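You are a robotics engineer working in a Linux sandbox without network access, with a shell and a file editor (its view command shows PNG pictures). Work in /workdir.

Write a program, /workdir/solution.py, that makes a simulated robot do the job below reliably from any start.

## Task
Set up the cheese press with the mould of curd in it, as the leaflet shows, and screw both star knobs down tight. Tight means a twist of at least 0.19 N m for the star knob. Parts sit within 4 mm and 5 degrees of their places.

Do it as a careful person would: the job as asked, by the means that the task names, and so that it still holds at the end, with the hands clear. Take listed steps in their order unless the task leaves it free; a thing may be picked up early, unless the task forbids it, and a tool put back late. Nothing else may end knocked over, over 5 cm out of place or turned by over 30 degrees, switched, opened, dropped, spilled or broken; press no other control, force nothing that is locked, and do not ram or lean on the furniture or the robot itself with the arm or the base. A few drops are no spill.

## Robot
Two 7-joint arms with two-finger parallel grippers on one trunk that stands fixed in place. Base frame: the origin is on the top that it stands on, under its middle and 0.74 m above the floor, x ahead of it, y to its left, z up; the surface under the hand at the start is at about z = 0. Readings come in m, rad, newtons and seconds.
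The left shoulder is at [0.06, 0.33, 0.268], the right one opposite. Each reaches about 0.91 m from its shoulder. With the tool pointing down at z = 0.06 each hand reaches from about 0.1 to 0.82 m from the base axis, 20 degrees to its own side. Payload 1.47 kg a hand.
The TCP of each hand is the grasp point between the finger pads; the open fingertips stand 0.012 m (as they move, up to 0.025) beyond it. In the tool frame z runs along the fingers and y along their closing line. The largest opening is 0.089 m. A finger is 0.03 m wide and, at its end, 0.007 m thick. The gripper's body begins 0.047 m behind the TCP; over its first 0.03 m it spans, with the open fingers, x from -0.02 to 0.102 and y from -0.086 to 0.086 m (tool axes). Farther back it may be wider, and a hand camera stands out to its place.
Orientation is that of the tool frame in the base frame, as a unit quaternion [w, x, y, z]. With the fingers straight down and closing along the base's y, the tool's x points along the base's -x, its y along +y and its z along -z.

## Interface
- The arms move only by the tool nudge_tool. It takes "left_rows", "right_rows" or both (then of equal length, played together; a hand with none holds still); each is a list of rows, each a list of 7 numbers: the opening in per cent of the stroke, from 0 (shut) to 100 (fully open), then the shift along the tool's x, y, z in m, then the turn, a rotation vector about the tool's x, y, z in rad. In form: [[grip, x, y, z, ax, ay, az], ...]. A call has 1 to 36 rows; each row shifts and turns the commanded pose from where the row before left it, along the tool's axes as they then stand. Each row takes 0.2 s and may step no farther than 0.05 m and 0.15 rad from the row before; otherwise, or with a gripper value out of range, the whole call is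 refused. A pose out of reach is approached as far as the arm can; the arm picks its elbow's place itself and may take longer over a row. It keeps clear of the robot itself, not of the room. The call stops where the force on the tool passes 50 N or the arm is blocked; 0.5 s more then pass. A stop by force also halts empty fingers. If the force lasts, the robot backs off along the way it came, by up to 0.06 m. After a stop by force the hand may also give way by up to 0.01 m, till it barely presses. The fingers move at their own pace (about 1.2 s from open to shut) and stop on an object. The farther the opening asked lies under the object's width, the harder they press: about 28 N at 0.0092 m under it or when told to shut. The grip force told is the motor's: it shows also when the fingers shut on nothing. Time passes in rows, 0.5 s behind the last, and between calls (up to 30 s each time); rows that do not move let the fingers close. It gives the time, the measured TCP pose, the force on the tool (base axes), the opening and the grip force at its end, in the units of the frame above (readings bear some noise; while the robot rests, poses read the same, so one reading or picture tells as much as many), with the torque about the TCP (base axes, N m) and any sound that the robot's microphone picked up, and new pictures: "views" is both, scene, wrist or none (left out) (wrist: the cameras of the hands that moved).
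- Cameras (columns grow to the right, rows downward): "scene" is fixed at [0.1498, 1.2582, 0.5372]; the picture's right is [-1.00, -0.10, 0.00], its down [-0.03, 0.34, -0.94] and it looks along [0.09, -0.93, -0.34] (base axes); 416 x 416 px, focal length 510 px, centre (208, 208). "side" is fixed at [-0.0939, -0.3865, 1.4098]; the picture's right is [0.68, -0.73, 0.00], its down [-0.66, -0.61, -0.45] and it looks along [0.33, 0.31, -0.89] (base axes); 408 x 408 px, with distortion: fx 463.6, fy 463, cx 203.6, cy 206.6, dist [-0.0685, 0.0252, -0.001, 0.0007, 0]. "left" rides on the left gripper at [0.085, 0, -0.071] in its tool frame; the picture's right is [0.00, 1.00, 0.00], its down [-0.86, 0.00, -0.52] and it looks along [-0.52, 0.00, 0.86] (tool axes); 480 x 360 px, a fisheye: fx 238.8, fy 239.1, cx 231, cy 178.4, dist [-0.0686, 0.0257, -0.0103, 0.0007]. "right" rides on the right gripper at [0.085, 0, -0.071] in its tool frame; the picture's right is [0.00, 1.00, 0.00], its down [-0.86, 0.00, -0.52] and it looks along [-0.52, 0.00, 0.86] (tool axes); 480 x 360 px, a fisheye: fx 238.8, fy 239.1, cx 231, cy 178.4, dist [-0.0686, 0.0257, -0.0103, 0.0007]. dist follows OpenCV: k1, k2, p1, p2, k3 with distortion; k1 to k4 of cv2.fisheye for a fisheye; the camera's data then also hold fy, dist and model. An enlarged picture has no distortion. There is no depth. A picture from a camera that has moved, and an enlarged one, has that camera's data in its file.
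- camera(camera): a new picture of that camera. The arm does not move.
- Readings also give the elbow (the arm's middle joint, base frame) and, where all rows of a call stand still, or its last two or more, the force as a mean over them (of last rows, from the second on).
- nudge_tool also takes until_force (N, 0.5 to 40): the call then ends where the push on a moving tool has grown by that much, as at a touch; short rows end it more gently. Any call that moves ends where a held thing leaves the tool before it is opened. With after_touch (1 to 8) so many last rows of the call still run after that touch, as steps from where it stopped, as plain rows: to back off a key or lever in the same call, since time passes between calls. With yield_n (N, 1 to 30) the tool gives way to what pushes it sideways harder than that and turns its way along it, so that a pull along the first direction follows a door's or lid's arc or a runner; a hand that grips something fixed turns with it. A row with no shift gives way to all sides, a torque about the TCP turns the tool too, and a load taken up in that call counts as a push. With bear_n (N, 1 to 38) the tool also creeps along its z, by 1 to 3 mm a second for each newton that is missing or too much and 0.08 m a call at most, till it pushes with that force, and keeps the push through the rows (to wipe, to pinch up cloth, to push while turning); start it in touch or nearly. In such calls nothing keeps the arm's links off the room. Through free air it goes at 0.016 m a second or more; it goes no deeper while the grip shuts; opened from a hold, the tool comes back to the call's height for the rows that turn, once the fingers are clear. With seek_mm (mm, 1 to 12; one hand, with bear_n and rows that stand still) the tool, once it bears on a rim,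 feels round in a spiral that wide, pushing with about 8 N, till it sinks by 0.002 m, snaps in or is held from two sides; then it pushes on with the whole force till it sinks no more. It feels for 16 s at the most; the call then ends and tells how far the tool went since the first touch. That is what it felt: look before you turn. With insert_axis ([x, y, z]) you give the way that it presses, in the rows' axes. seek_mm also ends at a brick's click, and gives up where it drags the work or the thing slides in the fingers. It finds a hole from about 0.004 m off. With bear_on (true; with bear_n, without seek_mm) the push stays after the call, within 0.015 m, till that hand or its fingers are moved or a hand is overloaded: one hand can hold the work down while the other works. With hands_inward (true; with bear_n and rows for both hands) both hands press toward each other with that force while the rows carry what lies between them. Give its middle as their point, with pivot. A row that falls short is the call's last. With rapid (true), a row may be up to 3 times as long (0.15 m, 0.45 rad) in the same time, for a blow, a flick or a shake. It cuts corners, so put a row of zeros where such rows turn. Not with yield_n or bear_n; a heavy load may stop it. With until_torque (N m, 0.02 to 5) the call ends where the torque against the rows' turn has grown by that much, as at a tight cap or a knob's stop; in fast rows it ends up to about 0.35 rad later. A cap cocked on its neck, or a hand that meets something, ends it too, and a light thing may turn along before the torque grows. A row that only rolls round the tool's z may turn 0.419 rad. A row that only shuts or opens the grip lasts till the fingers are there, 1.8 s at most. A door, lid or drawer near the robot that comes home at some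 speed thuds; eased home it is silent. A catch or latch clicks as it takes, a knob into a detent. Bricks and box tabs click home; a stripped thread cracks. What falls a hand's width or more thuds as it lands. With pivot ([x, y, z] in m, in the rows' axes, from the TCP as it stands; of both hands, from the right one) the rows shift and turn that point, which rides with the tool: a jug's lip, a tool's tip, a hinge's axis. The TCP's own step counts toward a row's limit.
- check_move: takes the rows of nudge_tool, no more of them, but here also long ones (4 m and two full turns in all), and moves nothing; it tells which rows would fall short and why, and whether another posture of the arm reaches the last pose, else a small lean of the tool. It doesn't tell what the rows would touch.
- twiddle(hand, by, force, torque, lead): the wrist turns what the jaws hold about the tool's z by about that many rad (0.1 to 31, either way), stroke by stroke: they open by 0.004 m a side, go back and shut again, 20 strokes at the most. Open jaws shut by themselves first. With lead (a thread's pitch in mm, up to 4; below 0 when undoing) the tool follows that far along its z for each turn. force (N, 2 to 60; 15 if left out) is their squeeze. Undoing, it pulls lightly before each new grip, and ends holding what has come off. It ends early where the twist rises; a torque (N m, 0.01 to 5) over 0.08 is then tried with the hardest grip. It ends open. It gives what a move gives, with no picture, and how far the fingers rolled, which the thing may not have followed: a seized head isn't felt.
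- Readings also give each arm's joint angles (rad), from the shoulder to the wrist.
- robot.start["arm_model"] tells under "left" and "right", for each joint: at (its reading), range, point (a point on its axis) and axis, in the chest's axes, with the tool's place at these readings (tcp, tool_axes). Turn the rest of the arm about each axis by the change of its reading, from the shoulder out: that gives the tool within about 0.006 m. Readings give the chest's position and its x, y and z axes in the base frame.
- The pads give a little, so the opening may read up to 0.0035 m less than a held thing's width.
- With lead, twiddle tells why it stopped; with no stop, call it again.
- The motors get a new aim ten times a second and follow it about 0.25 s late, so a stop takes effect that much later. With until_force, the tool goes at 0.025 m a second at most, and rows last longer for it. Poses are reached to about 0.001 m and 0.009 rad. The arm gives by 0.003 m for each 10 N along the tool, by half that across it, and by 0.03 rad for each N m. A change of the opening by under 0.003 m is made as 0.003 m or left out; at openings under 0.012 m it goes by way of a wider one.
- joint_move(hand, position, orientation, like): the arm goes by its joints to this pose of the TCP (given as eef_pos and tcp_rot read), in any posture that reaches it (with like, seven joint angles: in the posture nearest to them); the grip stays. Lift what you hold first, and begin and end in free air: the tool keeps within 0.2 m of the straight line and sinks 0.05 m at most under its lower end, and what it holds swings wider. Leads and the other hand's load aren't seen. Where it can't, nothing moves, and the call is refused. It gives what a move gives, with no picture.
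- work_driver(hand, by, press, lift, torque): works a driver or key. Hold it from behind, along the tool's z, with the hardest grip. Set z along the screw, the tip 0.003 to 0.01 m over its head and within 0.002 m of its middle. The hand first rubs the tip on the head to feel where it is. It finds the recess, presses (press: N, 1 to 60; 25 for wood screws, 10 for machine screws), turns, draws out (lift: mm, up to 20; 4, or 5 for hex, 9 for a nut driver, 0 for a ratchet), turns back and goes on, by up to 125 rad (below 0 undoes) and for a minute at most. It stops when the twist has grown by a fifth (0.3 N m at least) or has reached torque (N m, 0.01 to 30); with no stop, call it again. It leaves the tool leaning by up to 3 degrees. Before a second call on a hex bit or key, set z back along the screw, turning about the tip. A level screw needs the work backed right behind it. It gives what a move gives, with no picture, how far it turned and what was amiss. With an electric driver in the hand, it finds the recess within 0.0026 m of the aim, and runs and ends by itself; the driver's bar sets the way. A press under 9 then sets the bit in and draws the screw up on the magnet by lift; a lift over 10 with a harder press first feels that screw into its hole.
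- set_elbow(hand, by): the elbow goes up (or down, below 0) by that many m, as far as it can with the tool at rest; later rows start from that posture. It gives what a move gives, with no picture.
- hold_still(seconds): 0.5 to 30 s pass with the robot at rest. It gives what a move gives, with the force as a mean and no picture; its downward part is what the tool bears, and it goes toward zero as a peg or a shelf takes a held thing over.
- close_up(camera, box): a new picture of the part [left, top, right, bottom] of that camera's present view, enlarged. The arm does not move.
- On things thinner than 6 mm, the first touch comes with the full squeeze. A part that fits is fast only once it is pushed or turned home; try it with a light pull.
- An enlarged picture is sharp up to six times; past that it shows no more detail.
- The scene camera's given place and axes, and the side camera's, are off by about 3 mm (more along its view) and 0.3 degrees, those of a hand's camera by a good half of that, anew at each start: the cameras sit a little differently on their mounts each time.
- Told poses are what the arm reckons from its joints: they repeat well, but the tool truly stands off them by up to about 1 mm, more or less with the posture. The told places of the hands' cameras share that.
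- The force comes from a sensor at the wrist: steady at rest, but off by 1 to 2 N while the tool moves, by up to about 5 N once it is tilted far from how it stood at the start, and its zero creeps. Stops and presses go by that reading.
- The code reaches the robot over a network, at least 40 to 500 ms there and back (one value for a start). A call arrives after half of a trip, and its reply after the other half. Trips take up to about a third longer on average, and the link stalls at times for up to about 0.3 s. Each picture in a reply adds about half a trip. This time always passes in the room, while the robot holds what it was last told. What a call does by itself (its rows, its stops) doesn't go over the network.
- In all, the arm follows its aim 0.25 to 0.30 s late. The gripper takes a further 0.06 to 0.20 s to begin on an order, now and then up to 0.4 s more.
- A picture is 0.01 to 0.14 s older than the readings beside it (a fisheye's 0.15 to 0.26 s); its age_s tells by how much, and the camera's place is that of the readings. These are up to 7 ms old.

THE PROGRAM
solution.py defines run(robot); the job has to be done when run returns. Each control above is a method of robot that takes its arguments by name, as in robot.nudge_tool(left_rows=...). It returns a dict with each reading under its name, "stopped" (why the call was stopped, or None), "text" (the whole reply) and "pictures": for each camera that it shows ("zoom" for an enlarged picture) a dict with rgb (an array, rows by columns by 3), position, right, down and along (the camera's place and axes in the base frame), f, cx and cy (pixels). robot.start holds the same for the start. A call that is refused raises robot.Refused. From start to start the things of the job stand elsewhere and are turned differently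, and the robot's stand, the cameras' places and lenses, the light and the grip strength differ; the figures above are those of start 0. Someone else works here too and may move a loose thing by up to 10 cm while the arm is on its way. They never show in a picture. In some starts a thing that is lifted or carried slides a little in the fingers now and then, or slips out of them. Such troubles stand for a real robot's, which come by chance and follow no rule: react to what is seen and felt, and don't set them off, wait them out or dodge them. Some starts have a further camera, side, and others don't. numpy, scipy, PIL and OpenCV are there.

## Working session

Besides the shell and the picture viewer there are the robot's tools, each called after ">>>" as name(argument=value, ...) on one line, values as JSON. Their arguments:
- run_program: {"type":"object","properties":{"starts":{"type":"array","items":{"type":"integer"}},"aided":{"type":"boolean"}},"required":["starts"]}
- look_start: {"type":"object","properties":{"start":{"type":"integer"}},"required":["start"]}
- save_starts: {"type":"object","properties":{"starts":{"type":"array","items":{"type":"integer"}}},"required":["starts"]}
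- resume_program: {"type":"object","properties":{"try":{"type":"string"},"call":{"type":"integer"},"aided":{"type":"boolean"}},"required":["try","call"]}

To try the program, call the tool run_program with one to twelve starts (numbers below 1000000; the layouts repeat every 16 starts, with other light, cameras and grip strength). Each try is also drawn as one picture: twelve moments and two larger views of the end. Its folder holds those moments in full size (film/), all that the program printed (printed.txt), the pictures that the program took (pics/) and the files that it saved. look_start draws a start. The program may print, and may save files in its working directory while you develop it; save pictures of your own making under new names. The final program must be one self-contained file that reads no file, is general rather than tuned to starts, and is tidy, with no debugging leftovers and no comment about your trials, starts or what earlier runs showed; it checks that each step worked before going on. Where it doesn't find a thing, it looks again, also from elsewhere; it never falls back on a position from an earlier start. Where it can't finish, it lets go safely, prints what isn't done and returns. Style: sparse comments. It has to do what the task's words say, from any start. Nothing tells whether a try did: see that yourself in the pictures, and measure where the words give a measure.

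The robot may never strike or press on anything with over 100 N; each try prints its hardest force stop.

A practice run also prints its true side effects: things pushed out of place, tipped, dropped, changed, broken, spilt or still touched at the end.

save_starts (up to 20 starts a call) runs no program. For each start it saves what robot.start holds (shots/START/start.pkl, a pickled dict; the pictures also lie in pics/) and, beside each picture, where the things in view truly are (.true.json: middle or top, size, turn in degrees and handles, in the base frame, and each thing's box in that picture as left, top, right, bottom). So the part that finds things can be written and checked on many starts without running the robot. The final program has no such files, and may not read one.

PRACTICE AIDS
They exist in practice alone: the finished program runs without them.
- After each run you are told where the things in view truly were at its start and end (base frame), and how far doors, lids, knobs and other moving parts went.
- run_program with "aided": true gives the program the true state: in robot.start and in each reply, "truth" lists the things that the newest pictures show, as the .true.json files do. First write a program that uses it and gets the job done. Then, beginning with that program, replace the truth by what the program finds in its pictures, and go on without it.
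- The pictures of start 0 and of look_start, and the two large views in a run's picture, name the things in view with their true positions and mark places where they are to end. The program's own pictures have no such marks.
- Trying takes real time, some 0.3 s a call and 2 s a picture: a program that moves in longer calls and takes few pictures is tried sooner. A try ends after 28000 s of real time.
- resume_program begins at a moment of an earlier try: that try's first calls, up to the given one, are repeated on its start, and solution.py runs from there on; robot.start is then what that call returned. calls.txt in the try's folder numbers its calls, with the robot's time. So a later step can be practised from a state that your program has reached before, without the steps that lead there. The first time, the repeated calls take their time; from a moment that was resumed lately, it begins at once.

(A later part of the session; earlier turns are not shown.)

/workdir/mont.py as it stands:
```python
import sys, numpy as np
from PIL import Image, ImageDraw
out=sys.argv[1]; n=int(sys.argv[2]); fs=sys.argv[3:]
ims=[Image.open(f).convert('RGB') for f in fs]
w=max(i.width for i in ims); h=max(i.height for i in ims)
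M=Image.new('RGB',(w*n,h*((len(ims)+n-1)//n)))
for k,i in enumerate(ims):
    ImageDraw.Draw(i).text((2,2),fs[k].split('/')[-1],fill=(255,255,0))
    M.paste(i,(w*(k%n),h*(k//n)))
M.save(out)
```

```bash
cd /workdir && ls -la . dev runs && cat dev/a_vision.py
```

```text
.:
total 5728
drwxr-xr-x  7 agent agent    4096 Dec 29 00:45 .
drwxr-xr-x 22 root  root     4096 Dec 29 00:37 ..
drwxr-xr-x  2 agent agent    4096 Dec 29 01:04 dev
-rw-r--r--  1 agent agent  376111 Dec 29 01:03 m.png
-rw-r--r--  1 agent agent 1076308 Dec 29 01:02 m2.png
-rw-r--r--  1 agent agent     407 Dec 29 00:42 mont.py
-rw-r--r--  1 agent agent     608 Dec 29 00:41 ov.py
-rw-r--r--  1 agent agent    1317 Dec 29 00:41 ov2.py
-rw-r--r--  1 agent agent   65776 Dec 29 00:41 ov_lay.png
-rw-r--r--  1 agent agent 4290546 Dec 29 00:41 ov_scene.png
drwxr-xr-x  2 agent agent    4096 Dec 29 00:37 pics
drwxr-xr-x 11 agent agent    4096 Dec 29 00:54 runs
drwxr-xr-x 50 agent agent    4096 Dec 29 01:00 shots
-rw-r--r--  1 agent agent    4159 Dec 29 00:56 solution.py
drwxr-xr-x  3 agent agent    4096 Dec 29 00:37 start0

dev:
total 88
drwxr-xr-x 2 agent agent  4096 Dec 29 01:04 .
drwxr-xr-x 7 agent agent  4096 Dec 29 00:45 ..
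-rw-r--r-- 1 agent agent 17054 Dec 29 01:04 a_vision.py
-rw-r--r-- 1 agent agent  1621 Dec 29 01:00 col.py
-rw-r--r-- 1 agent agent  1322 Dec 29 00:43 e1.py
-rw-r--r-- 1 agent agent  1853 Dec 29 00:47 e2.py
-rw-r--r-- 1 agent agent   905 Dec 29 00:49 e3.py
-rw-r--r-- 1 agent agent  1233 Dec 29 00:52 e4.py
-rw-r--r-- 1 agent agent  1084 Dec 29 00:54 e5.py
-rw-r--r-- 1 agent agent   559 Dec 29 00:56 e6.py
-rw-r--r-- 1 agent agent   690 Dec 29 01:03 knob.py
-rw-r--r-- 1 agent agent  3594 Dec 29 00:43 lib0.py
-rw-r--r-- 1 agent agent  1941 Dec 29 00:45 m1.py
-rw-r--r-- 1 agent agent   844 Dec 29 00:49 m2.py
-rw-r--r-- 1 agent agent   469 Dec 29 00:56 mos.py
-rw-r--r-- 1 agent agent   922 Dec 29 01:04 t_det.py
-rw-r--r-- 1 agent agent  1407 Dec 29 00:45 u.py
-rw-r--r-- 1 agent agent   982 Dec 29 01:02 wall.py

runs:
total 44
drwxr-xr-x 11 agent agent 4096 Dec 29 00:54 .
drwxr-xr-x  7 agent agent 4096 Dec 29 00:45 ..
drwxr-xr-x  4 agent agent 4096 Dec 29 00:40 002_start0
drwxr-xr-x  4 agent agent 4096 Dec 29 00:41 003_start1
drwxr-xr-x  4 agent agent 4096 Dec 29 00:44 004_start0
drwxr-xr-x  4 agent agent 4096 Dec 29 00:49 005_start0
drwxr-xr-x  4 agent agent 4096 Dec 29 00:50 006_start0
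drwxr-xr-x  4 agent agent 4096 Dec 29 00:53 007_start12
drwxr-xr-x  4 agent agent 4096 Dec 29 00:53 007_start2
drwxr-xr-x  4 agent agent 4096 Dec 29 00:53 007_start6
drwxr-xr-x  4 agent agent 4096 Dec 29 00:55 008_start2
"""Set up the cheese press as its leaflet shows and screw both star knobs tight.

Poses are 4x4 matrices in the base frame; a part's pose is that of the middle of its foot.
"""
from dataclasses import dataclass
from functools import cached_property

import cv2
import numpy as np
from scipy.optimize import least_squares
from scipy.spatial.transform import Rotation

UP = np.array([0.0, 0.0, 1.0])
SIDE = {"left": 1, "right": -1}


class Trouble(Exception):
    """A step went wrong and may be tried again."""


# ---------------------------------------------------------------- geometry

def wrap(angle, period=2 * np.pi):
    return (angle + period / 2) % period - period / 2


def turn(vector):
    return Rotation.from_rotvec(vector).as_matrix()


def rotvec(matrix):
    return Rotation.from_matrix(matrix).as_rotvec()


def pose(position=(0, 0, 0), axes=np.eye(3)):
    result = np.eye(4)
    result[:3, :3], result[:3, 3] = axes, position
    return result


def standing(xy, z=0.0, yaw=0.0):
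    return pose((xy[0], xy[1], z), turn(UP * yaw))


def hanging(position, yaw, lean=0.0):
    """Tool pointing down with its camera toward yaw; a positive lean raises the camera."""
    return pose(position, turn(UP * yaw) @ np.diag([1, -1, -1]) @ turn((0, lean, 0)))


def raised(frame, by):
    return pose(UP * by) @ frame


def at_height(frame, z):
    return raised(frame, z - frame[2, 3])


def carry(frame, points):
    return np.asarray(points) @ frame[:3, :3].T + frame[:3, 3]


def bearing(vector):
    return np.arctan2(vector[1], vector[0])


def heading(angle):
    return np.array([np.cos(angle), np.sin(angle)])


def part_yaw(frame):
    return bearing(frame[:, 0])


def tool_yaw(frame):
    return bearing(frame[:, 1]) + np.pi / 2


def tilt(frame):
    return np.arccos(min(1.0, abs(frame[2, 2])))


def apart(a, b):
    return np.linalg.norm(a[:2, 3] - b[:2, 3])


def box_distance(x, y, half, radius):
    """Signed distance to a rectangle with these half sides, grown by radius."""
    dx, dy = np.abs(x) - half[0], np.abs(y) - half[1]
    return np.hypot(np.maximum(dx, 0), np.maximum(dy, 0)) + np.minimum(np.maximum(dx, dy), 0) - radius


# ---------------------------------------------------------------- the parts

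def ring(radius, z, count=48, x=0.0, lobes=0.0):
    """Edge points, each followed by its tangent."""
    a = np.linspace(0, 2 * np.pi, count, endpoint=False)
    r, dr = radius + lobes * np.cos(6 * a), -6 * lobes * np.sin(6 * a)
    c, s = np.cos(a), np.sin(a)
    tangent = np.c_[dr * c - r * s, dr * s + r * c, 0 * a]
    return np.c_[x + r * c, r * s, z + 0 * a, tangent / np.hypot(r, dr)[:, None]]


def rectangle(half_x, half_y, z, spacing):
    edges = []
    for sign in (1, -1):
        for x in np.arange(spacing / 2 - half_x, half_x, spacing):
            edges.append((x, sign * half_y, z, -sign, 0, 0))
        for y in np.arange(spacing / 2 - half_y, half_y, spacing):
            edges.append((sign * half_x, y, z, 0, sign, 0))
    return np.array(edges)


@dataclass(eq=False)
class Kind:
    name: str
    height: float
    radius: float
    edges: np.ndarray
    paint: str = ""
    face: float = 0.0          # height of the face that shows the paint
    half: tuple = (0.0, 0.0)   # half sides, for the rectangular parts
    period: float = 0.0        # turn after which it looks the same; 0 if round
    skirt: np.ndarray = None   # lower edges, seen only on the near side
    shaft: tuple = None        # heights between which its flanks are seen
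    width: float = 0.0         # between the pads
    tips: float = 0.0          # height of the fingertips in the grasp
    offset: tuple = (0.0, 0.0)  # of the grasp from the part's axis, in tool x and y

    def outline(self, eye):
        """The edges that are seen from eye, in the part's own frame."""
        edges = [self.edges]
        if self.skirt is not None:
            outward = np.cross(self.skirt[:, 3:], UP)
            sight = eye - self.skirt[:, :3]
            near = (outward * sight).sum(1) > 0.3 * np.linalg.norm(sight[:, :2], axis=1)
            edges.append(self.skirt[near & (self.skirt[:, :2] @ eye[:2] > 0)])
        if self.shaft:
            spread = np.arccos(min(1.0, self.radius / np.linalg.norm(eye[:2])))
            for a in (bearing(eye) - spread, bearing(eye) + spread):
                edges.append([(*self.radius * heading(a), z, *UP) for z in np.linspace(*self.shaft, 10)])
        return np.vstack(edges)


POST_X, POST_TOP = 0.088, 0.222
POST = Kind("post", POST_TOP, 0.005, np.r_[ring(0.0042, POST_TOP, 32), ring(0.005, 0.2212, 32)],
            shaft=(0.212, 0.220))
BASE = Kind("press base", 0.03, 0.0, np.r_[rectangle(0.12, 0.082, 0.03, 0.008), ring(0.0635, 0.03)],
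            "wood", 0.03, half=(0.12, 0.082), period=np.pi)
DISH = Kind("whey dish", 0.024, 0.062, np.r_[ring(0.062, 0.024, 64), ring(0.059, 0.024, 64)],
            "steel", 0.016, width=0.005, tips=0.011, offset=(0.0, 0.0595))
MOULD = Kind("curd mould", 0.074, 0.05, np.r_[ring(0.05, 0.074, 64), ring(0.047, 0.074, 64)],
             "cream", 0.066, width=0.005, tips=0.059, offset=(0.0, 0.0473))
FOLLOWER = Kind("follower disc", 0.038, 0.046, np.r_[ring(0.046, 0.014, 72), ring(0.007, 0.038, 24)],
                "wood", 0.014, width=0.018, tips=0.017)
PUSHER = Kind("pusher block", 0.063, 0.025, np.r_[ring(0.025, 0.051, 64), ring(0.0035, 0.063, 16)],
              "brown", 0.051, width=0.05, tips=0.024)
BAR = Kind("press bar", 0.018, 0.0,
           np.vstack([rectangle(0.112, 0.018, 0.018, 0.006)]
                     + [ring(0.0058, 0.018, 24, x) for x in (-POST_X, 0, POST_X)]),
           "wood", 0.018, half=(0.112, 0.018), period=np.pi, width=0.036, tips=0.003, offset=(0.033, 0.0))
SPRING = Kind("press spring", 0.036, 0.011, np.r_[ring(0.011, 0.036), ring(0.006, 0.036, 32)],
              "red", 0.03, width=0.022, tips=0.014)
WASHER = Kind("thrust washer", 0.009, 0.015, np.r_[ring(0.015, 0.009), ring(0.0055, 0.009, 32)],
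              "brass", 0.008, width=0.03, tips=0.002)
KNOB = Kind("star knob", 0.028, 0.02, ring(0.0185, 0.027, 96, lobes=0.0032), "black", 0.025,
            period=np.pi / 3, skirt=ring(0.0185, 0.015, 96, lobes=0.0032), width=0.038, tips=0.012)
STOCK = {BASE: 1, BAR: 1, MOULD: 1, DISH: 1, FOLLOWER: 1, PUSHER: 1, SPRING: 2, WASHER: 2, KNOB: 2}

# Ranges of log red/blue, log red/green and log brightness, each relative to the table top.
PAINTS = {
    "table": [((-9, 0.25), (-9, 0.14), (-9, 0.7))],
    "wood": [((0.78, 1.4), (0.3, 0.56), (-0.05, 9))],
    "steel": [((0.28, 0.78), (0.12, 0.42), (-0.5, 9))],
    "cream": [((0.45, 0.9), (0.1, 0.36), (0.15, 9))],
    "brown": [((0.75, 1.5), (0.43, 0.78), (-1.0, 0.15))],
    "red": [((0.75, 9), (0.68, 9), (-9, 9))],
    "brass": [((0.8, 9), (0.15, 0.75), (-9, 9)), ((0.35, 9), (0.1, 0.75), (0.55, 9))],
    "black": [((0.25, 0.8), (0.1, 0.42), (-9, -0.3))],
}


# ---------------------------------------------------------------- vision

def remap(image, pixels):
    flat = pixels.reshape(-1, 2).astype(np.float32)
    grid = np.pad(flat, ((0, -len(flat) % 1024), (0, 0))).reshape(-1, 1024, 2)
    values = cv2.remap(image, grid, None, cv2.INTER_LINEAR)
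    return values.reshape(grid.shape[0] * 1024, -1)[:len(flat)].reshape(*pixels.shape[:-1], -1)


class View:
    """A picture of a hand's camera; mount corrects the camera's told place."""

    def __init__(self, picture, mount):
        self.picture = picture
        self.rgb = np.asarray(picture["rgb"], np.float32)
        axes = np.array([picture["right"], picture["down"], picture["along"]]).T
        self.told = pose(picture["position"], Rotation.from_matrix(axes).as_matrix())
        self.frame = self.told @ mount
        self.eye = self.frame[:3, 3]

    def local(self, points):
        return (points - self.eye) @ self.frame[:3, :3]

    def pixels(self, points):
        pic, p = self.picture, self.local(points)
        if pic.get("model") == "fisheye":
            r = np.hypot(p[..., 0], p[..., 1]) + 1e-9
            a = np.arctan2(r, p[..., 2])
            scale = a * np.polyval([*pic["dist"][::-1], 1], a * a) / r
        else:
            scale = 1 / np.maximum(p[..., 2], 1e-6)
        return p[..., :2] * scale[..., None] * (pic["f"], pic.get("fy", pic["f"])) + (pic["cx"], pic["cy"])

    def inside(self, pixels, margin=2):
        return ((pixels > margin) & (pixels < np.array(self.rgb.shape[1::-1]) - 1 - margin)).all(-1)

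    def shows(self, points):
        """Whether points are in the picture and not behind the open gripper."""
        x, y, z = np.moveaxis(self.local(points), -1, 0)
        free = (y < 0.13 * z) | ((y < 0.55 * z) & (np.abs(x) < 0.3 * z))
        return free & (np.hypot(x, y) < 1.4 * z) & self.inside(self.pixels(points))

    @cached_property
    def colours(self):
        logs = np.log(cv2.GaussianBlur(self.rgb, (0, 0), 0.7) + 4)
        return np.dstack([logs[..., 0] - logs[..., 2], logs[..., 0] - logs[..., 1],
                          np.log(np.exp(logs).mean(2))])

    @cached_property
    def table_colour(self):
        x, y = np.meshgrid(np.arange(0.0, 0.7, 0.005), np.arange(-0.6, 0.7, 0.005))
        points = np.dstack([x, y, 0 * x])
        seen = remap(self.colours, self.pixels(points[self.shows(points)]))
        bluest = np.percentile(seen[:, 0], 15)
        return np.median(seen[seen[:, 0] < bluest + 0.1], axis=0)

    def painted(self, points, paint):
        colours = remap(self.colours, self.pixels(points)) - self.table_colour
        return np.max([np.clip(0.5 + np.minimum(colours - box[:, 0], box[:, 1] - colours) / 0.1, 0, 1).min(-1)
                       for box in np.array(PAINTS[paint])], axis=0)

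    @cached_property
    def slopes(self):
        smooth = cv2.GaussianBlur(self.rgb, (0, 0), 1.0)
        return [cv2.Sobel(smooth, cv2.CV_32F, *order, scale=1 / 8) for order in ((1, 0), (0, 1))]

    @cached_property
    def grain(self):
        gx, gy = self.slopes
        return np.sqrt(4 * np.median((gx * gx + gy * gy).sum(2)) + 2.0)

    @cached_property
    def edge_field(self):
        """Edge direction as a doubled angle; unit length on clear edges."""
        gx, gy = self.slopes
        xx, yy, xy = (gx * gx).sum(2), (gy * gy).sum(2), (gx * gy).sum(2)
        return np.dstack([xx - yy, 2 * xy]) / (xx + yy + np.float32(self.grain ** 2))[..., None]

    def normals(self, points, tangents):
        along = self.pixels(points + 1e-4 * tangents) - self.pixels(points)
        return along[:, ::-1] * (1, -1) / (np.linalg.norm(along, axis=1, keepdims=True) + 1e-12)

    def edge_offsets(self, pixels, normals, window):
        """Distance along each normal to the best edge within window, and that edge's weight."""
        steps = np.arange(-window, window + 0.1, 0.5)
        line = pixels[:, None] + steps[:, None] * normals[:, None]
        gx, gy = (remap(slope, line) for slope in self.slopes)
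        strength = np.linalg.norm(gx * normals[:, None, :1] + gy * normals[:, None, 1:], axis=2)
        before, here, after = strength[:, :-2], strength[:, 1:-1], strength[:, 2:]
        merit = here * (here >= before) * (here > after) * np.exp(-(steps[1:-1] / window) ** 2)
        best = np.arange(len(pixels)), merit.argmax(1)
        bend = np.minimum(before[best] - 2 * here[best] + after[best], -1e-6)
        offsets = steps[1:-1][best[1]] + np.clip(0.25 * (before[best] - after[best]) / bend, -0.5, 0.5)
        weights = merit[best] ** 2 / (merit[best] ** 2 + 4 * self.grain ** 2)
        return offsets, weights * self.inside(pixels, window)


def match(view, kind, guess, spans, axes=np.eye(3)):
    """Fit a part's edges to a picture. spans: how far guess may be off along and about axes.

    Returns the pose and the share of the edges that the picture bears out.
    """
    spans = np.array(spans, float)
    outline = kind.outline(carry(np.linalg.inv(guess), view.eye))
    pivot = carry(guess, UP * kind.height)
    arms, tangents = carry(guess, outline[:, :3]) - pivot, outline[:, 3:] @ guess[:3, :3].T

    def moved(x):
        return (pivot + x[..., :3] @ axes.T)[..., None, :] + arms @ np.swapaxes(turn(x[..., 3:] @ axes.T), -1, -2)

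    def support(field, x, normals):
        doubled = np.c_[normals[:, 0] ** 2 - normals[:, 1] ** 2, 2 * normals[:, 0] * normals[:, 1]]
        return (remap(field, view.pixels(moved(x))) * doubled).sum(-1)

    def normals_at(x):
        return view.normals(moved(x), tangents @ turn(axes @ x[3:]).T)

    lever = np.r_[1, 1, 1, [np.linalg.norm(arms, axis=1).max()] * 3]
    per_metre = view.picture["f"] / view.local(pivot)[2]
    cell = max(0.0004, 1.5 / per_metre)
    while np.prod(2 * np.round(spans * lever / cell) + 1) > 12000:
        cell *= 1.1
    ticks = [np.arange(-n, n + 1) * cell / arm for n, arm in zip(np.round(spans * lever / cell), lever)]
    field = cv2.GaussianBlur(view.edge_field, (0, 0), max(0.7, 0.4 * cell * per_metre))
    best, x = -np.inf, None
    for spin in ticks[5]:
        grid = np.stack(np.meshgrid(*ticks[:5], [spin]), -1).reshape(-1, 6)
        scores = support(field, grid, normals_at(np.r_[np.zeros(5), spin])).mean(1)
        if scores.max() > best:
            best, x = scores.max(), grid[scores.argmax()]

    free = np.flatnonzero(spans)
    for window in np.round(np.geomspace(max(4.0, 1.3 * cell * per_metre), 3.0, 6)):
        pixels, normals = view.pixels(moved(x)), normals_at(x)
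        offsets, weights = view.edge_offsets(pixels, normals, window)
        shifted = view.pixels(moved(x + 1e-6 * np.eye(6)[free]))
        jacobian = ((shifted - pixels) * normals).sum(-1).T / 1e-6
        prior, step = np.diag(9 / spans[free] ** 2), np.zeros(len(free))
        for _ in range(5):
            w = weights / (1 + ((offsets - jacobian @ step) / (window / 4)) ** 2)
            step = np.linalg.solve((jacobian.T * w) @ jacobian + prior, (jacobian.T * w) @ offsets - prior @ x[free])
        x[free] += step

    shown = view.inside(view.pixels(moved(x)))
    borne = support(view.edge_field, x, normals_at(x)) > 0.5
    found = pose(pivot + axes @ x[:3], turn(axes @ x[3:])) @ pose(-pivot) @ guess
    return found, (borne & shown).sum() / max(shown.sum(), 0.6 * len(shown))


def lug_bearing(view, dish):
    """Direction of one of the dish's six lugs: theirs are the only radial edges in it."""
    a, r = np.meshgrid(np.radians(np.arange(0, 360, 0.5)), np.linspace(0.05, 0.056, 7))
    band = remap(view.rgb, view.pixels(carry(dish, np.dstack([r * np.cos(a), r * np.sin(a), 0 * a + 0.011]))))
    change = np.linalg.norm(np.roll(band, 2, 1) - np.roll(band, -2, 1), axis=2)
    change = change ** 2 / (change ** 2 + (4 * np.median(change) + 2) ** 2)
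    return part_yaw(dish) + np.angle((change * np.exp(6j * a)).sum()) / 6


class Ground:
    """A grid over the table, on which the views are laid together."""

    def __init__(self, low, high, cell):
        self.low, self.cell = np.array(low), cell
        self.x, self.y = np.meshgrid(*(np.arange(a, b, cell) for a, b in zip(low, high)))

    def cells(self, xy):
        return (xy - self.low) / self.cell

    def share(self, views, z, paints):
        """For each paint the share of the views that show it at a cell; last, the views' weight."""
        points = np.dstack([self.x, self.y, 0 * self.x + z])
        sums = np.zeros((len(paints) + 1, *self.x.shape), np.float32)
        for view in views:
            shown = view.shows(points)
            if shown.any():
                weight = (0.4 / np.linalg.norm(points[shown] - view.eye, axis=1)) ** 6
                sums[:, shown] += weight * np.array([view.painted(points[shown], p) for p in paints] + [weight * 0 + 1])
        return [*(sums[:-1] / (sums[-1] + 1e-6)), sums[-1]]

    def candidates(self, views, kind, count=5):
        """Likely poses of a part, by its paint within its outline and the table round it."""
        paint, table, _ = self.share(views, kind.face, (kind.paint, "table"))
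        n = int((np.hypot(*kind.half) + kind.radius + 0.015) / self.cell)
        x, y = np.mgrid[-n:n + 1, -n:n + 1][::-1] * self.cell
        best, yaws = np.zeros_like(paint), np.zeros_like(paint)
        for yaw in np.radians(np.arange(0, 180, 3)) if any(kind.half) else [0.0]:
            c, s = heading(yaw)
            distance = box_distance(c * x + s * y, c * y - s * x, kind.half, kind.radius)
            body = (distance < -0.002).astype(np.float32)
            margin = ((distance > 0.004) & (distance < 0.013)).astype(np.float32)
            score = (cv2.filter2D(paint, -1, body / body.sum())
                     * cv2.filter2D(0.3 * (1 - paint) + 0.7 * table, -1, margin / margin.sum()))
            yaws[score > best] = yaw
            best = np.maximum(best, score)
        found = []
        while len(found) < count and best.max() > 0.2:
            at = np.unravel_index(best.argmax(), best.shape)
            found.append((best[at], standing((self.x[at], self.y[at]), 0, yaws[at])))
            best[np.hypot(self.x - self.x[at], self.y - self.y[at]) < 1.5 * kind.radius + kind.half[0]] = 0
        return found
```

```bash
cd /workdir && cat dev/lib0.py dev/u.py dev/t_det.py; nproc; free -g
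```

```text
import numpy as np, cv2, pickle
from scipy.spatial.transform import Rotation as Rot
np.set_printoptions(precision=4, suppress=True, linewidth=200)
SH={'left':np.array([0.06,0.33]),'right':np.array([0.06,-0.33])}
def wrap(a): return (a+np.pi)%(2*np.pi)-np.pi
def down(yaw,tilt=0.0):
    c,s=np.cos(yaw),np.sin(yaw)
    return np.array([[c,s,0],[s,-c,0],[0,0,-1.]])@Rot.from_rotvec([0,tilt,0]).as_matrix()
def quat(R):
    q=Rot.from_matrix(R).as_quat(); return [float(q[3]),*map(float,q[:3])]
class Bot:
    def __init__(s,robot):
        s.r=robot; s.last=robot.start; s.grip={'left':100,'right':100}; s.truth=robot.start.get('truth')
    def call(s,name,**k):
        r=getattr(s.r,name)(**k)
        if 'left_eef_pos' in r: s.last=r
        if r.get('stopped'): print('STOP',name,r['stopped'])
        return r
    def pose(s,h):
        q=s.last[h+'_tcp_rot']
        return np.array(s.last[h+'_eef_pos']),Rot.from_quat([*q[1:],q[0]]).as_matrix()
    def q(s,h): return np.array(s.last[h+'_joint angles'])
    def rows(s,h,p,R,step=0.045,turn=0.14,grip=None,frm=None):
        p0,R0=frm or s.pose(h); p=np.array(p,float)
        y0=np.arctan2(R0[0,1],-R0[1,1]); y1=np.arctan2(R[0,1],-R[1,1])
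        az=lambda p:np.arctan2(*(p[:2]-SH[h])[::-1])
        q7=s.q(h)[6]*(-1 if h=='right' else 1)
        want=wrap(y1-az(p))-q7+wrap(az(p)-az(p0))
        dy=wrap(y1-y0); dy+=2*np.pi*round((want-dy)/2/np.pi)
        Z=lambda a:Rot.from_rotvec([0,0,a]).as_matrix()
        rv=Rot.from_matrix((Z(dy)@R0).T@R).as_rotvec()
        n=int(max(1,np.ceil(np.linalg.norm(p-p0)/step),np.ceil(np.hypot(abs(dy),0)/turn+np.linalg.norm(rv)/turn)))
        out=[];pp,Rp=p0,R0
        for i in range(1,n+1):
            t=i/n; pi=p0+(p-p0)*t; Ri=Z(dy*t)@R0@Rot.from_rotvec(rv*t).as_matrix()
            out.append([s.grip[h] if grip is None else grip,*map(float,Rp.T@(pi-pp)),*map(float,Rot.from_matrix(Rp.T@Ri).as_rotvec())]); pp,Rp=pi,Ri
        return out
    def move(s,h,p,R=None,step=0.045,turn=0.14,grip=None,**k):
        if R is None: R=s.pose(h)[1]
        if grip is not None: s.grip[h]=grip
        rows=s.rows(h,p,R,step,turn)
        k.setdefault('views','none')
        for i in range(0,len(rows),36):
            r=s.call('nudge_tool',**{h+'_rows':rows[i:i+36]},**k)
            if r['stopped']: break
        p1,R1=s.pose(h)
        print('move',h,np.array(p),'err',(p1-p)*1000,Rot.from_matrix(R1@R.T).as_rotvec(),'q',s.q(h),'F',r[h+'_wrist_force'],'t',r['t'])
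        return r
    def fingers(s,h,g):
        s.grip[h]=g
        r=s.call('nudge_tool',**{h+'_rows':[[g,0,0,0,0,0,0]]*2},views='none')
        print('grip',r[h+'_grip_width'],r[h+'_grasp_force']); return r
    def cam(s,c): return s.call('camera',camera=c)['pictures'][c]
    def zoom(s,c,pic,P,rad):
        u=project(pic,np.array(P)[None])[0]; d=np.linalg.norm(P-pic['position']); w=pic['f']*rad/d
        H,W=pic['rgb'].shape[:2]
        box=[max(0,u[0]-w*W/H),max(0,u[1]-w),min(W,u[0]+w*W/H),min(H,u[1]+w)]
        return s.call('close_up',camera=c,box=[int(b) for b in box])['pictures']['zoom']
    def find(s,name): return [t for t in s.truth if t['name']==name]
def project(pic,P):
    M=np.array([pic['right'],pic['down'],pic['along']])
    X=(np.asarray(P)-pic['position'])@M.T
    fy=pic.get('fy',pic['f'])
    if pic.get('model')=='fisheye':
        r=np.hypot(X[...,0],X[...,1])+1e-12; t=np.arctan2(r,X[...,2]); k=pic['dist']
        g=t*(1+k[0]*t**2+k[1]*t**4+k[2]*t**6+k[3]*t**8)/r
    else: g=1/X[...,2]
    return np.stack([pic['cx']+pic['f']*g*X[...,0],pic['cy']+fy*g*X[...,1]],-1)
CAM=np.array([0.085,0,-0.071])
import json, numpy as np, cv2, sys
from PIL import Image, ImageDraw
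exec(open('/workdir/dev/lib0.py').read())
def load(f):
    d=json.load(open(f[:-4]+'.json')); d={k:(np.array(v) if isinstance(v,list) else v) for k,v in d.items()}
    d['rgb']=np.array(Image.open(f).convert('RGB')); return d
def ray(pic,u):
    u=np.array(u,float); x=(u[...,0]-pic['cx'])/pic['f']; y=(u[...,1]-pic['cy'])/pic.get('fy',pic['f'])
    return x[...,None]*pic['right']+y[...,None]*pic['down']+pic['along']
def onz(pic,u,z):
    d=ray(pic,u); return pic['position']+d*((z-pic['position'][2])/d[...,2])[...,None]
def sample(pic,P):
    u=project(pic,P).astype(np.float32)
    return cv2.remap(pic['rgb'].astype(np.float32),u[...,0],u[...,1],cv2.INTER_LINEAR)
def circ(pic,c,z,r,w=0.003,arc=(0,360)):
    c=np.array(c,float)
    for it in range(4):
        a=np.radians(np.linspace(*arc,72,endpoint=False)); n=np.stack([np.cos(a),np.sin(a)],1); s=np.linspace(-w,w,41)
        P=c+n[:,None]*(r+s)[None,:,None]; P=np.concatenate([P,np.full((*P.shape[:2],1),z)],2)
        g=np.linalg.norm(np.gradient(cv2.GaussianBlur(sample(pic,P),(5,1),1),axis=1),axis=2)
        d=s[g.argmax(1)]; A=np.c_[n,np.ones(len(n))]; W=np.ones(len(n))
        for k in range(10):
            x=np.linalg.lstsq(A*W[:,None],d*W,rcond=None)[0]; e=d-A@x; W=1/(1+(e/0.0003)**2)
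        c=c+x[:2]; r+=x[2]; w=max(w*0.6,0.0008)
    return c,r,np.median(abs(e))
import sys, glob, json, time
exec(open('/workdir/dev/a_vision.py').read())
from PIL import Image
def load(f):
    d=json.load(open(f[:-4]+'.json')); d={k:(np.array(v) if isinstance(v,list) else v) for k,v in d.items()}
    d['rgb']=np.array(Image.open(f).convert('RGB')); return d
def truth(s):
    T={}
    for f in glob.glob(f'/workdir/shots/{s%16}/pics/*.true.json'):
        for t in json.load(open(f))['things']: T[(t['name'],tuple(t['centre']))]=t
    return list(T.values())
if __name__=='__main__':
  for s in (2,6,12):
    V=[View(load(f),np.eye(4)) for f in sorted(glob.glob(f'runs/007_start{s}/pics/*t.png'))]
    G=Ground((-0.1,-0.7),(0.8,0.75),0.002); t0=time.time()
    for k in STOCK:
        T=[t for t in truth(s) if t['name']==k.name]
        print(s,k.name,[(round(float(sc),2),int(1000*min(np.linalg.norm(p[:2,3]-t['centre'][:2]) for t in T))) for sc,p in G.candidates(V,k)])
    print(time.time()-t0)
2
               total        used        free      shared  buff/cache   available
Mem:               3           0           3           0           0           3
Swap:              0           0           0
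```

View /workdir/start0/pics/000_side.png

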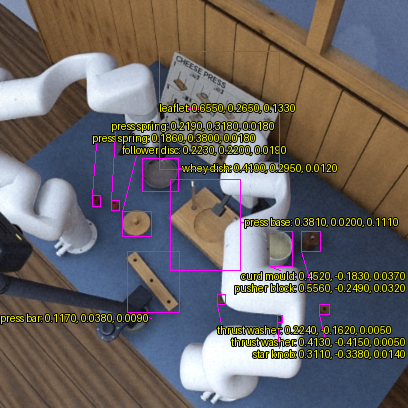

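```bash
cd /workdir && ls runs/007_start6/pics runs/004_start0/pics | head -150 | tr '\n' ' '; cat dev/e5.py dev/e4.py; python mont.py m.png 4 runs/007_start6/pics/*t.png; cat shots/0/pics/000_side.true.json | head -c 3000
```

```text
runs/004_start0/pics: 000_left.json 000_left.png 000_right.json 000_right.png 000_scene.json 000_scene.png 000_side.json 000_side.png 011_right.json 011_right.png 012_zoom.json 012_zoom.png 017_right.json 017_right.png 018_zoom.json 018_zoom.png 023_right.json 023_right.png 024_zoom.json 024_zoom.png 029_right.json 029_right.png 030_zoom.json 030_zoom.png 035_right.json 035_right.png 036_zoom.json 036_zoom.png 041_right.json 041_right.png 042_zoom.json 042_zoom.png 048_left.json 048_left.png 049_zoom.json 049_zoom.png 054_left.json 054_left.png 055_zoom.json 055_zoom.png 060_left.json 060_left.png 061_zoom.json 061_zoom.png 066_left.json 066_left.png 067_zoom.json 067_zoom.png  runs/007_start6/pics: 000_left.json 000_left.png 000_right.json 000_right.png 000_scene.json 000_scene.png 000_side.json 000_side.png 008_left.json 008_left.png 010_left.json 010_left.png 013_left.json 013_left.png 015_left.json 015_left.png 018_left.json 018_left.png 048_right.json 048_right.png 051_right.json 051_right.png 053_right.json 053_right.png 056_right.json 056_right.png 058_right.json 058_right.png def run(robot):
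    b=Bot(robot)
    for h in ('left','right'):
        p,R=b.pose(h); b.move(h,[p[0],p[1],0.40],R)
    for h,sg in (('left',1),('right',-1)):
        r=b.call('joint_move',hand=h,position=[0.2,0.7*sg,0.40],orientation=quat(down(1.2*sg)),like=[-1.2,-0.3,0,1.95,0,1.5,0])
    h='right'
    def chk(h,c,yaw,tilt,tag):
        R=down(yaw,-np.radians(tilt)); rows=b.rows(h,[c[0],c[1],0.2],R,9,1.5); rows.append([40,*map(float,R.T@[0,0,c[2]-0.2]),0,0,0])
        t=robot.check_move(**{h+'_rows':rows})['text']
        print(tag,t.split('short: ')[-1][:230])
    b.move(h,[0.33,-0.2,0.3],down(0.5))
    for r in (0.2,0.17,0.14,0.115,0.09):
        c=[0.06+r*np.cos(0.9),-0.33+r*np.sin(0.9),0.026]
        for dy,t in ((0,0),(1.57,0),(0,10),(0,20),(0,30),(0,40)):
            chk(h,c,0.9+dy,t,f'r{r} dy{dy} t{t}')
    b.move(h,[0.2,-0.7,0.4],down(-1.2))
    h='left'
    b.move(h,[0.33,0.0,0.3],down(-0.5))
    for c in ([0.106,-0.254,0.026],[0.197,-0.358,0.026],[-0.011,-0.256,0.026],[0.097,-0.209,0.03]):
        for yaw in (0,0.8,1.57,-0.8): chk(h,c,yaw,0,f'L {c} {yaw}')
def run(robot):
    b=Bot(robot)
    for h in ('left','right'):
        p,R=b.pose(h); b.move(h,[p[0],p[1],0.40],R)
    for h,sg in (('left',1),('right',-1)):
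        r=b.call('joint_move',hand=h,position=[0.2,0.7*sg,0.40],orientation=quat(down(1.2*sg)),like=[-1.2,-0.3,0,1.95,0,1.5,0]); print(r['t'],b.q(h),b.pose(h)[0])
    for h,sg in (('left',1),('right',-1)):
        for x,y in ((0.28,0.45),(0.53,0.42),(0.53,0.14),(0.28,0.14),(0.13,0.13)):
            b.move(h,[x,y*sg,0.35],down(0)); b.cam(h)
        b.move(h,[0.35,0.2*sg,0.35],down(0))
        for t in b.truth:
            c=np.array(t['centre'])
            if t['name'] in('leaflet','press base') or min(np.linalg.norm(c[:2]-s) for s in SH.values())>0.18 and np.linalg.norm(c[:2])>0.14: continue
            out=''
            for yaw in np.radians(np.arange(-150,151,60)):
                R=down(yaw); rows=b.rows(h,[c[0],c[1],0.2],R,9,9 if 0 else 1.5); rows.append([100,0,0,0.175,0,0,0])
                try: out+='Y' if 'every' in robot.check_move(**{h+'_rows':rows})['text'] else '.'
                except robot.Refused as e: out+='R'
            print('REACH',h,t['name'],c,np.linalg.norm(c[:2]-SH[h]).round(3),out)
        b.move(h,[0.2,0.7*sg,0.4],down(1.2*sg))
{"time_s": 0.0, "things": [{"name": "press base", "centre": [0.381, 0.02, 0.111], "size": [0.24, 0.164, 0.222], "yaw": -93.0, "tilt": 0, "foot_top_z": [0.0, 0.222], "box": [170, 179, 240, 270]}, {"name": "whey dish", "centre": [0.41, 0.295, 0.012], "size": [0.124, 0.124, 0.024], "yaw": 30.0, "tilt": 0, "foot_top_z": [0.0, 0.024], "box": [142, 158, 178, 191]}, {"name": "curd mould", "centre": [0.452, -0.183, 0.037], "size": [0.1, 0.1, 0.074], "yaw": -92.0, "tilt": 0, "foot_top_z": [0.0, 0.074], "box": [269, 231, 292, 266]}, {"name": "follower disc", "centre": [0.223, 0.22, 0.019], "size": [0.092, 0.092, 0.038], "yaw": -11.0, "tilt": 0, "foot_top_z": [0.0, 0.038], "box": [122, 211, 151, 236]}, {"name": "pusher block", "centre":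 [0.556, -0.249, 0.032], "size": [0.05, 0.05, 0.063], "yaw": 94.0, "tilt": 0, "foot_top_z": [0.0, 0.063], "box": [301, 231, 320, 251]}, {"name": "press bar", "centre": [0.117, 0.038, 0.009], "size": [0.224, 0.036, 0.018], "yaw": -98.0, "tilt": 0, "foot_top_z": [0.0, 0.018], "box": [127, 251, 179, 312]}, {"name": "press spring", "centre": [0.186, 0.38, 0.018], "size": [0.022, 0.022, 0.036], "yaw": 56.0, "tilt": 0, "foot_top_z": [0.0, 0.036], "box": [92, 195, 100, 206]}, {"name": "thrust washer", "centre": [0.224, -0.162, 0.005], "size": [0.03, 0.029, 0.009], "yaw": -85.0, "tilt": 0, "foot_top_z": [0.0, 0.009], "box": [217, 294, 225, 304]}, {"name": "press spring", "centre": [0.219, 0.318, 0.018], "size": [0.022, 0.022, 0.036], "yaw": -154.0, "tilt": 0, "foot_top_z": [0.0, 0.036], "box": [111, 200, 119, 210]}, {"name": "thrust washer", "centre": [0.413, -0.415, 0.005], "size": [0.03, 0.029, 0.009], "yaw": -168.0, "tilt": 0, "foot_top_z": [0.0, 0.009], "box": [319, 304, 329, 314]}, {"name": "star knob", "centre": [0.311, -0.338, 0.014], "size": [0.043, 0.037, 0.028], "yaw": 67.0, "tilt": 0, "foot_top_z": [0.0, 0.028], "box": [277, 315, 282, 322]}, {"name": "star knob", "centre": [0.567, -0.003, 0.014], "size": [0.043, 0.037, 0.028], "yaw": -82.0, "tilt": 0, "foot_top_z": [0.0, 0.028]}, {"name": "leaflet", "centre": [0.655, 0.265, 0.133], "size": [0.42, 0.193, 0.265], "yaw": -85.0, "tilt": 0, "foot_top_z": [0.0, 0.265], "box": [159, 51, 279, 169]}]}
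```

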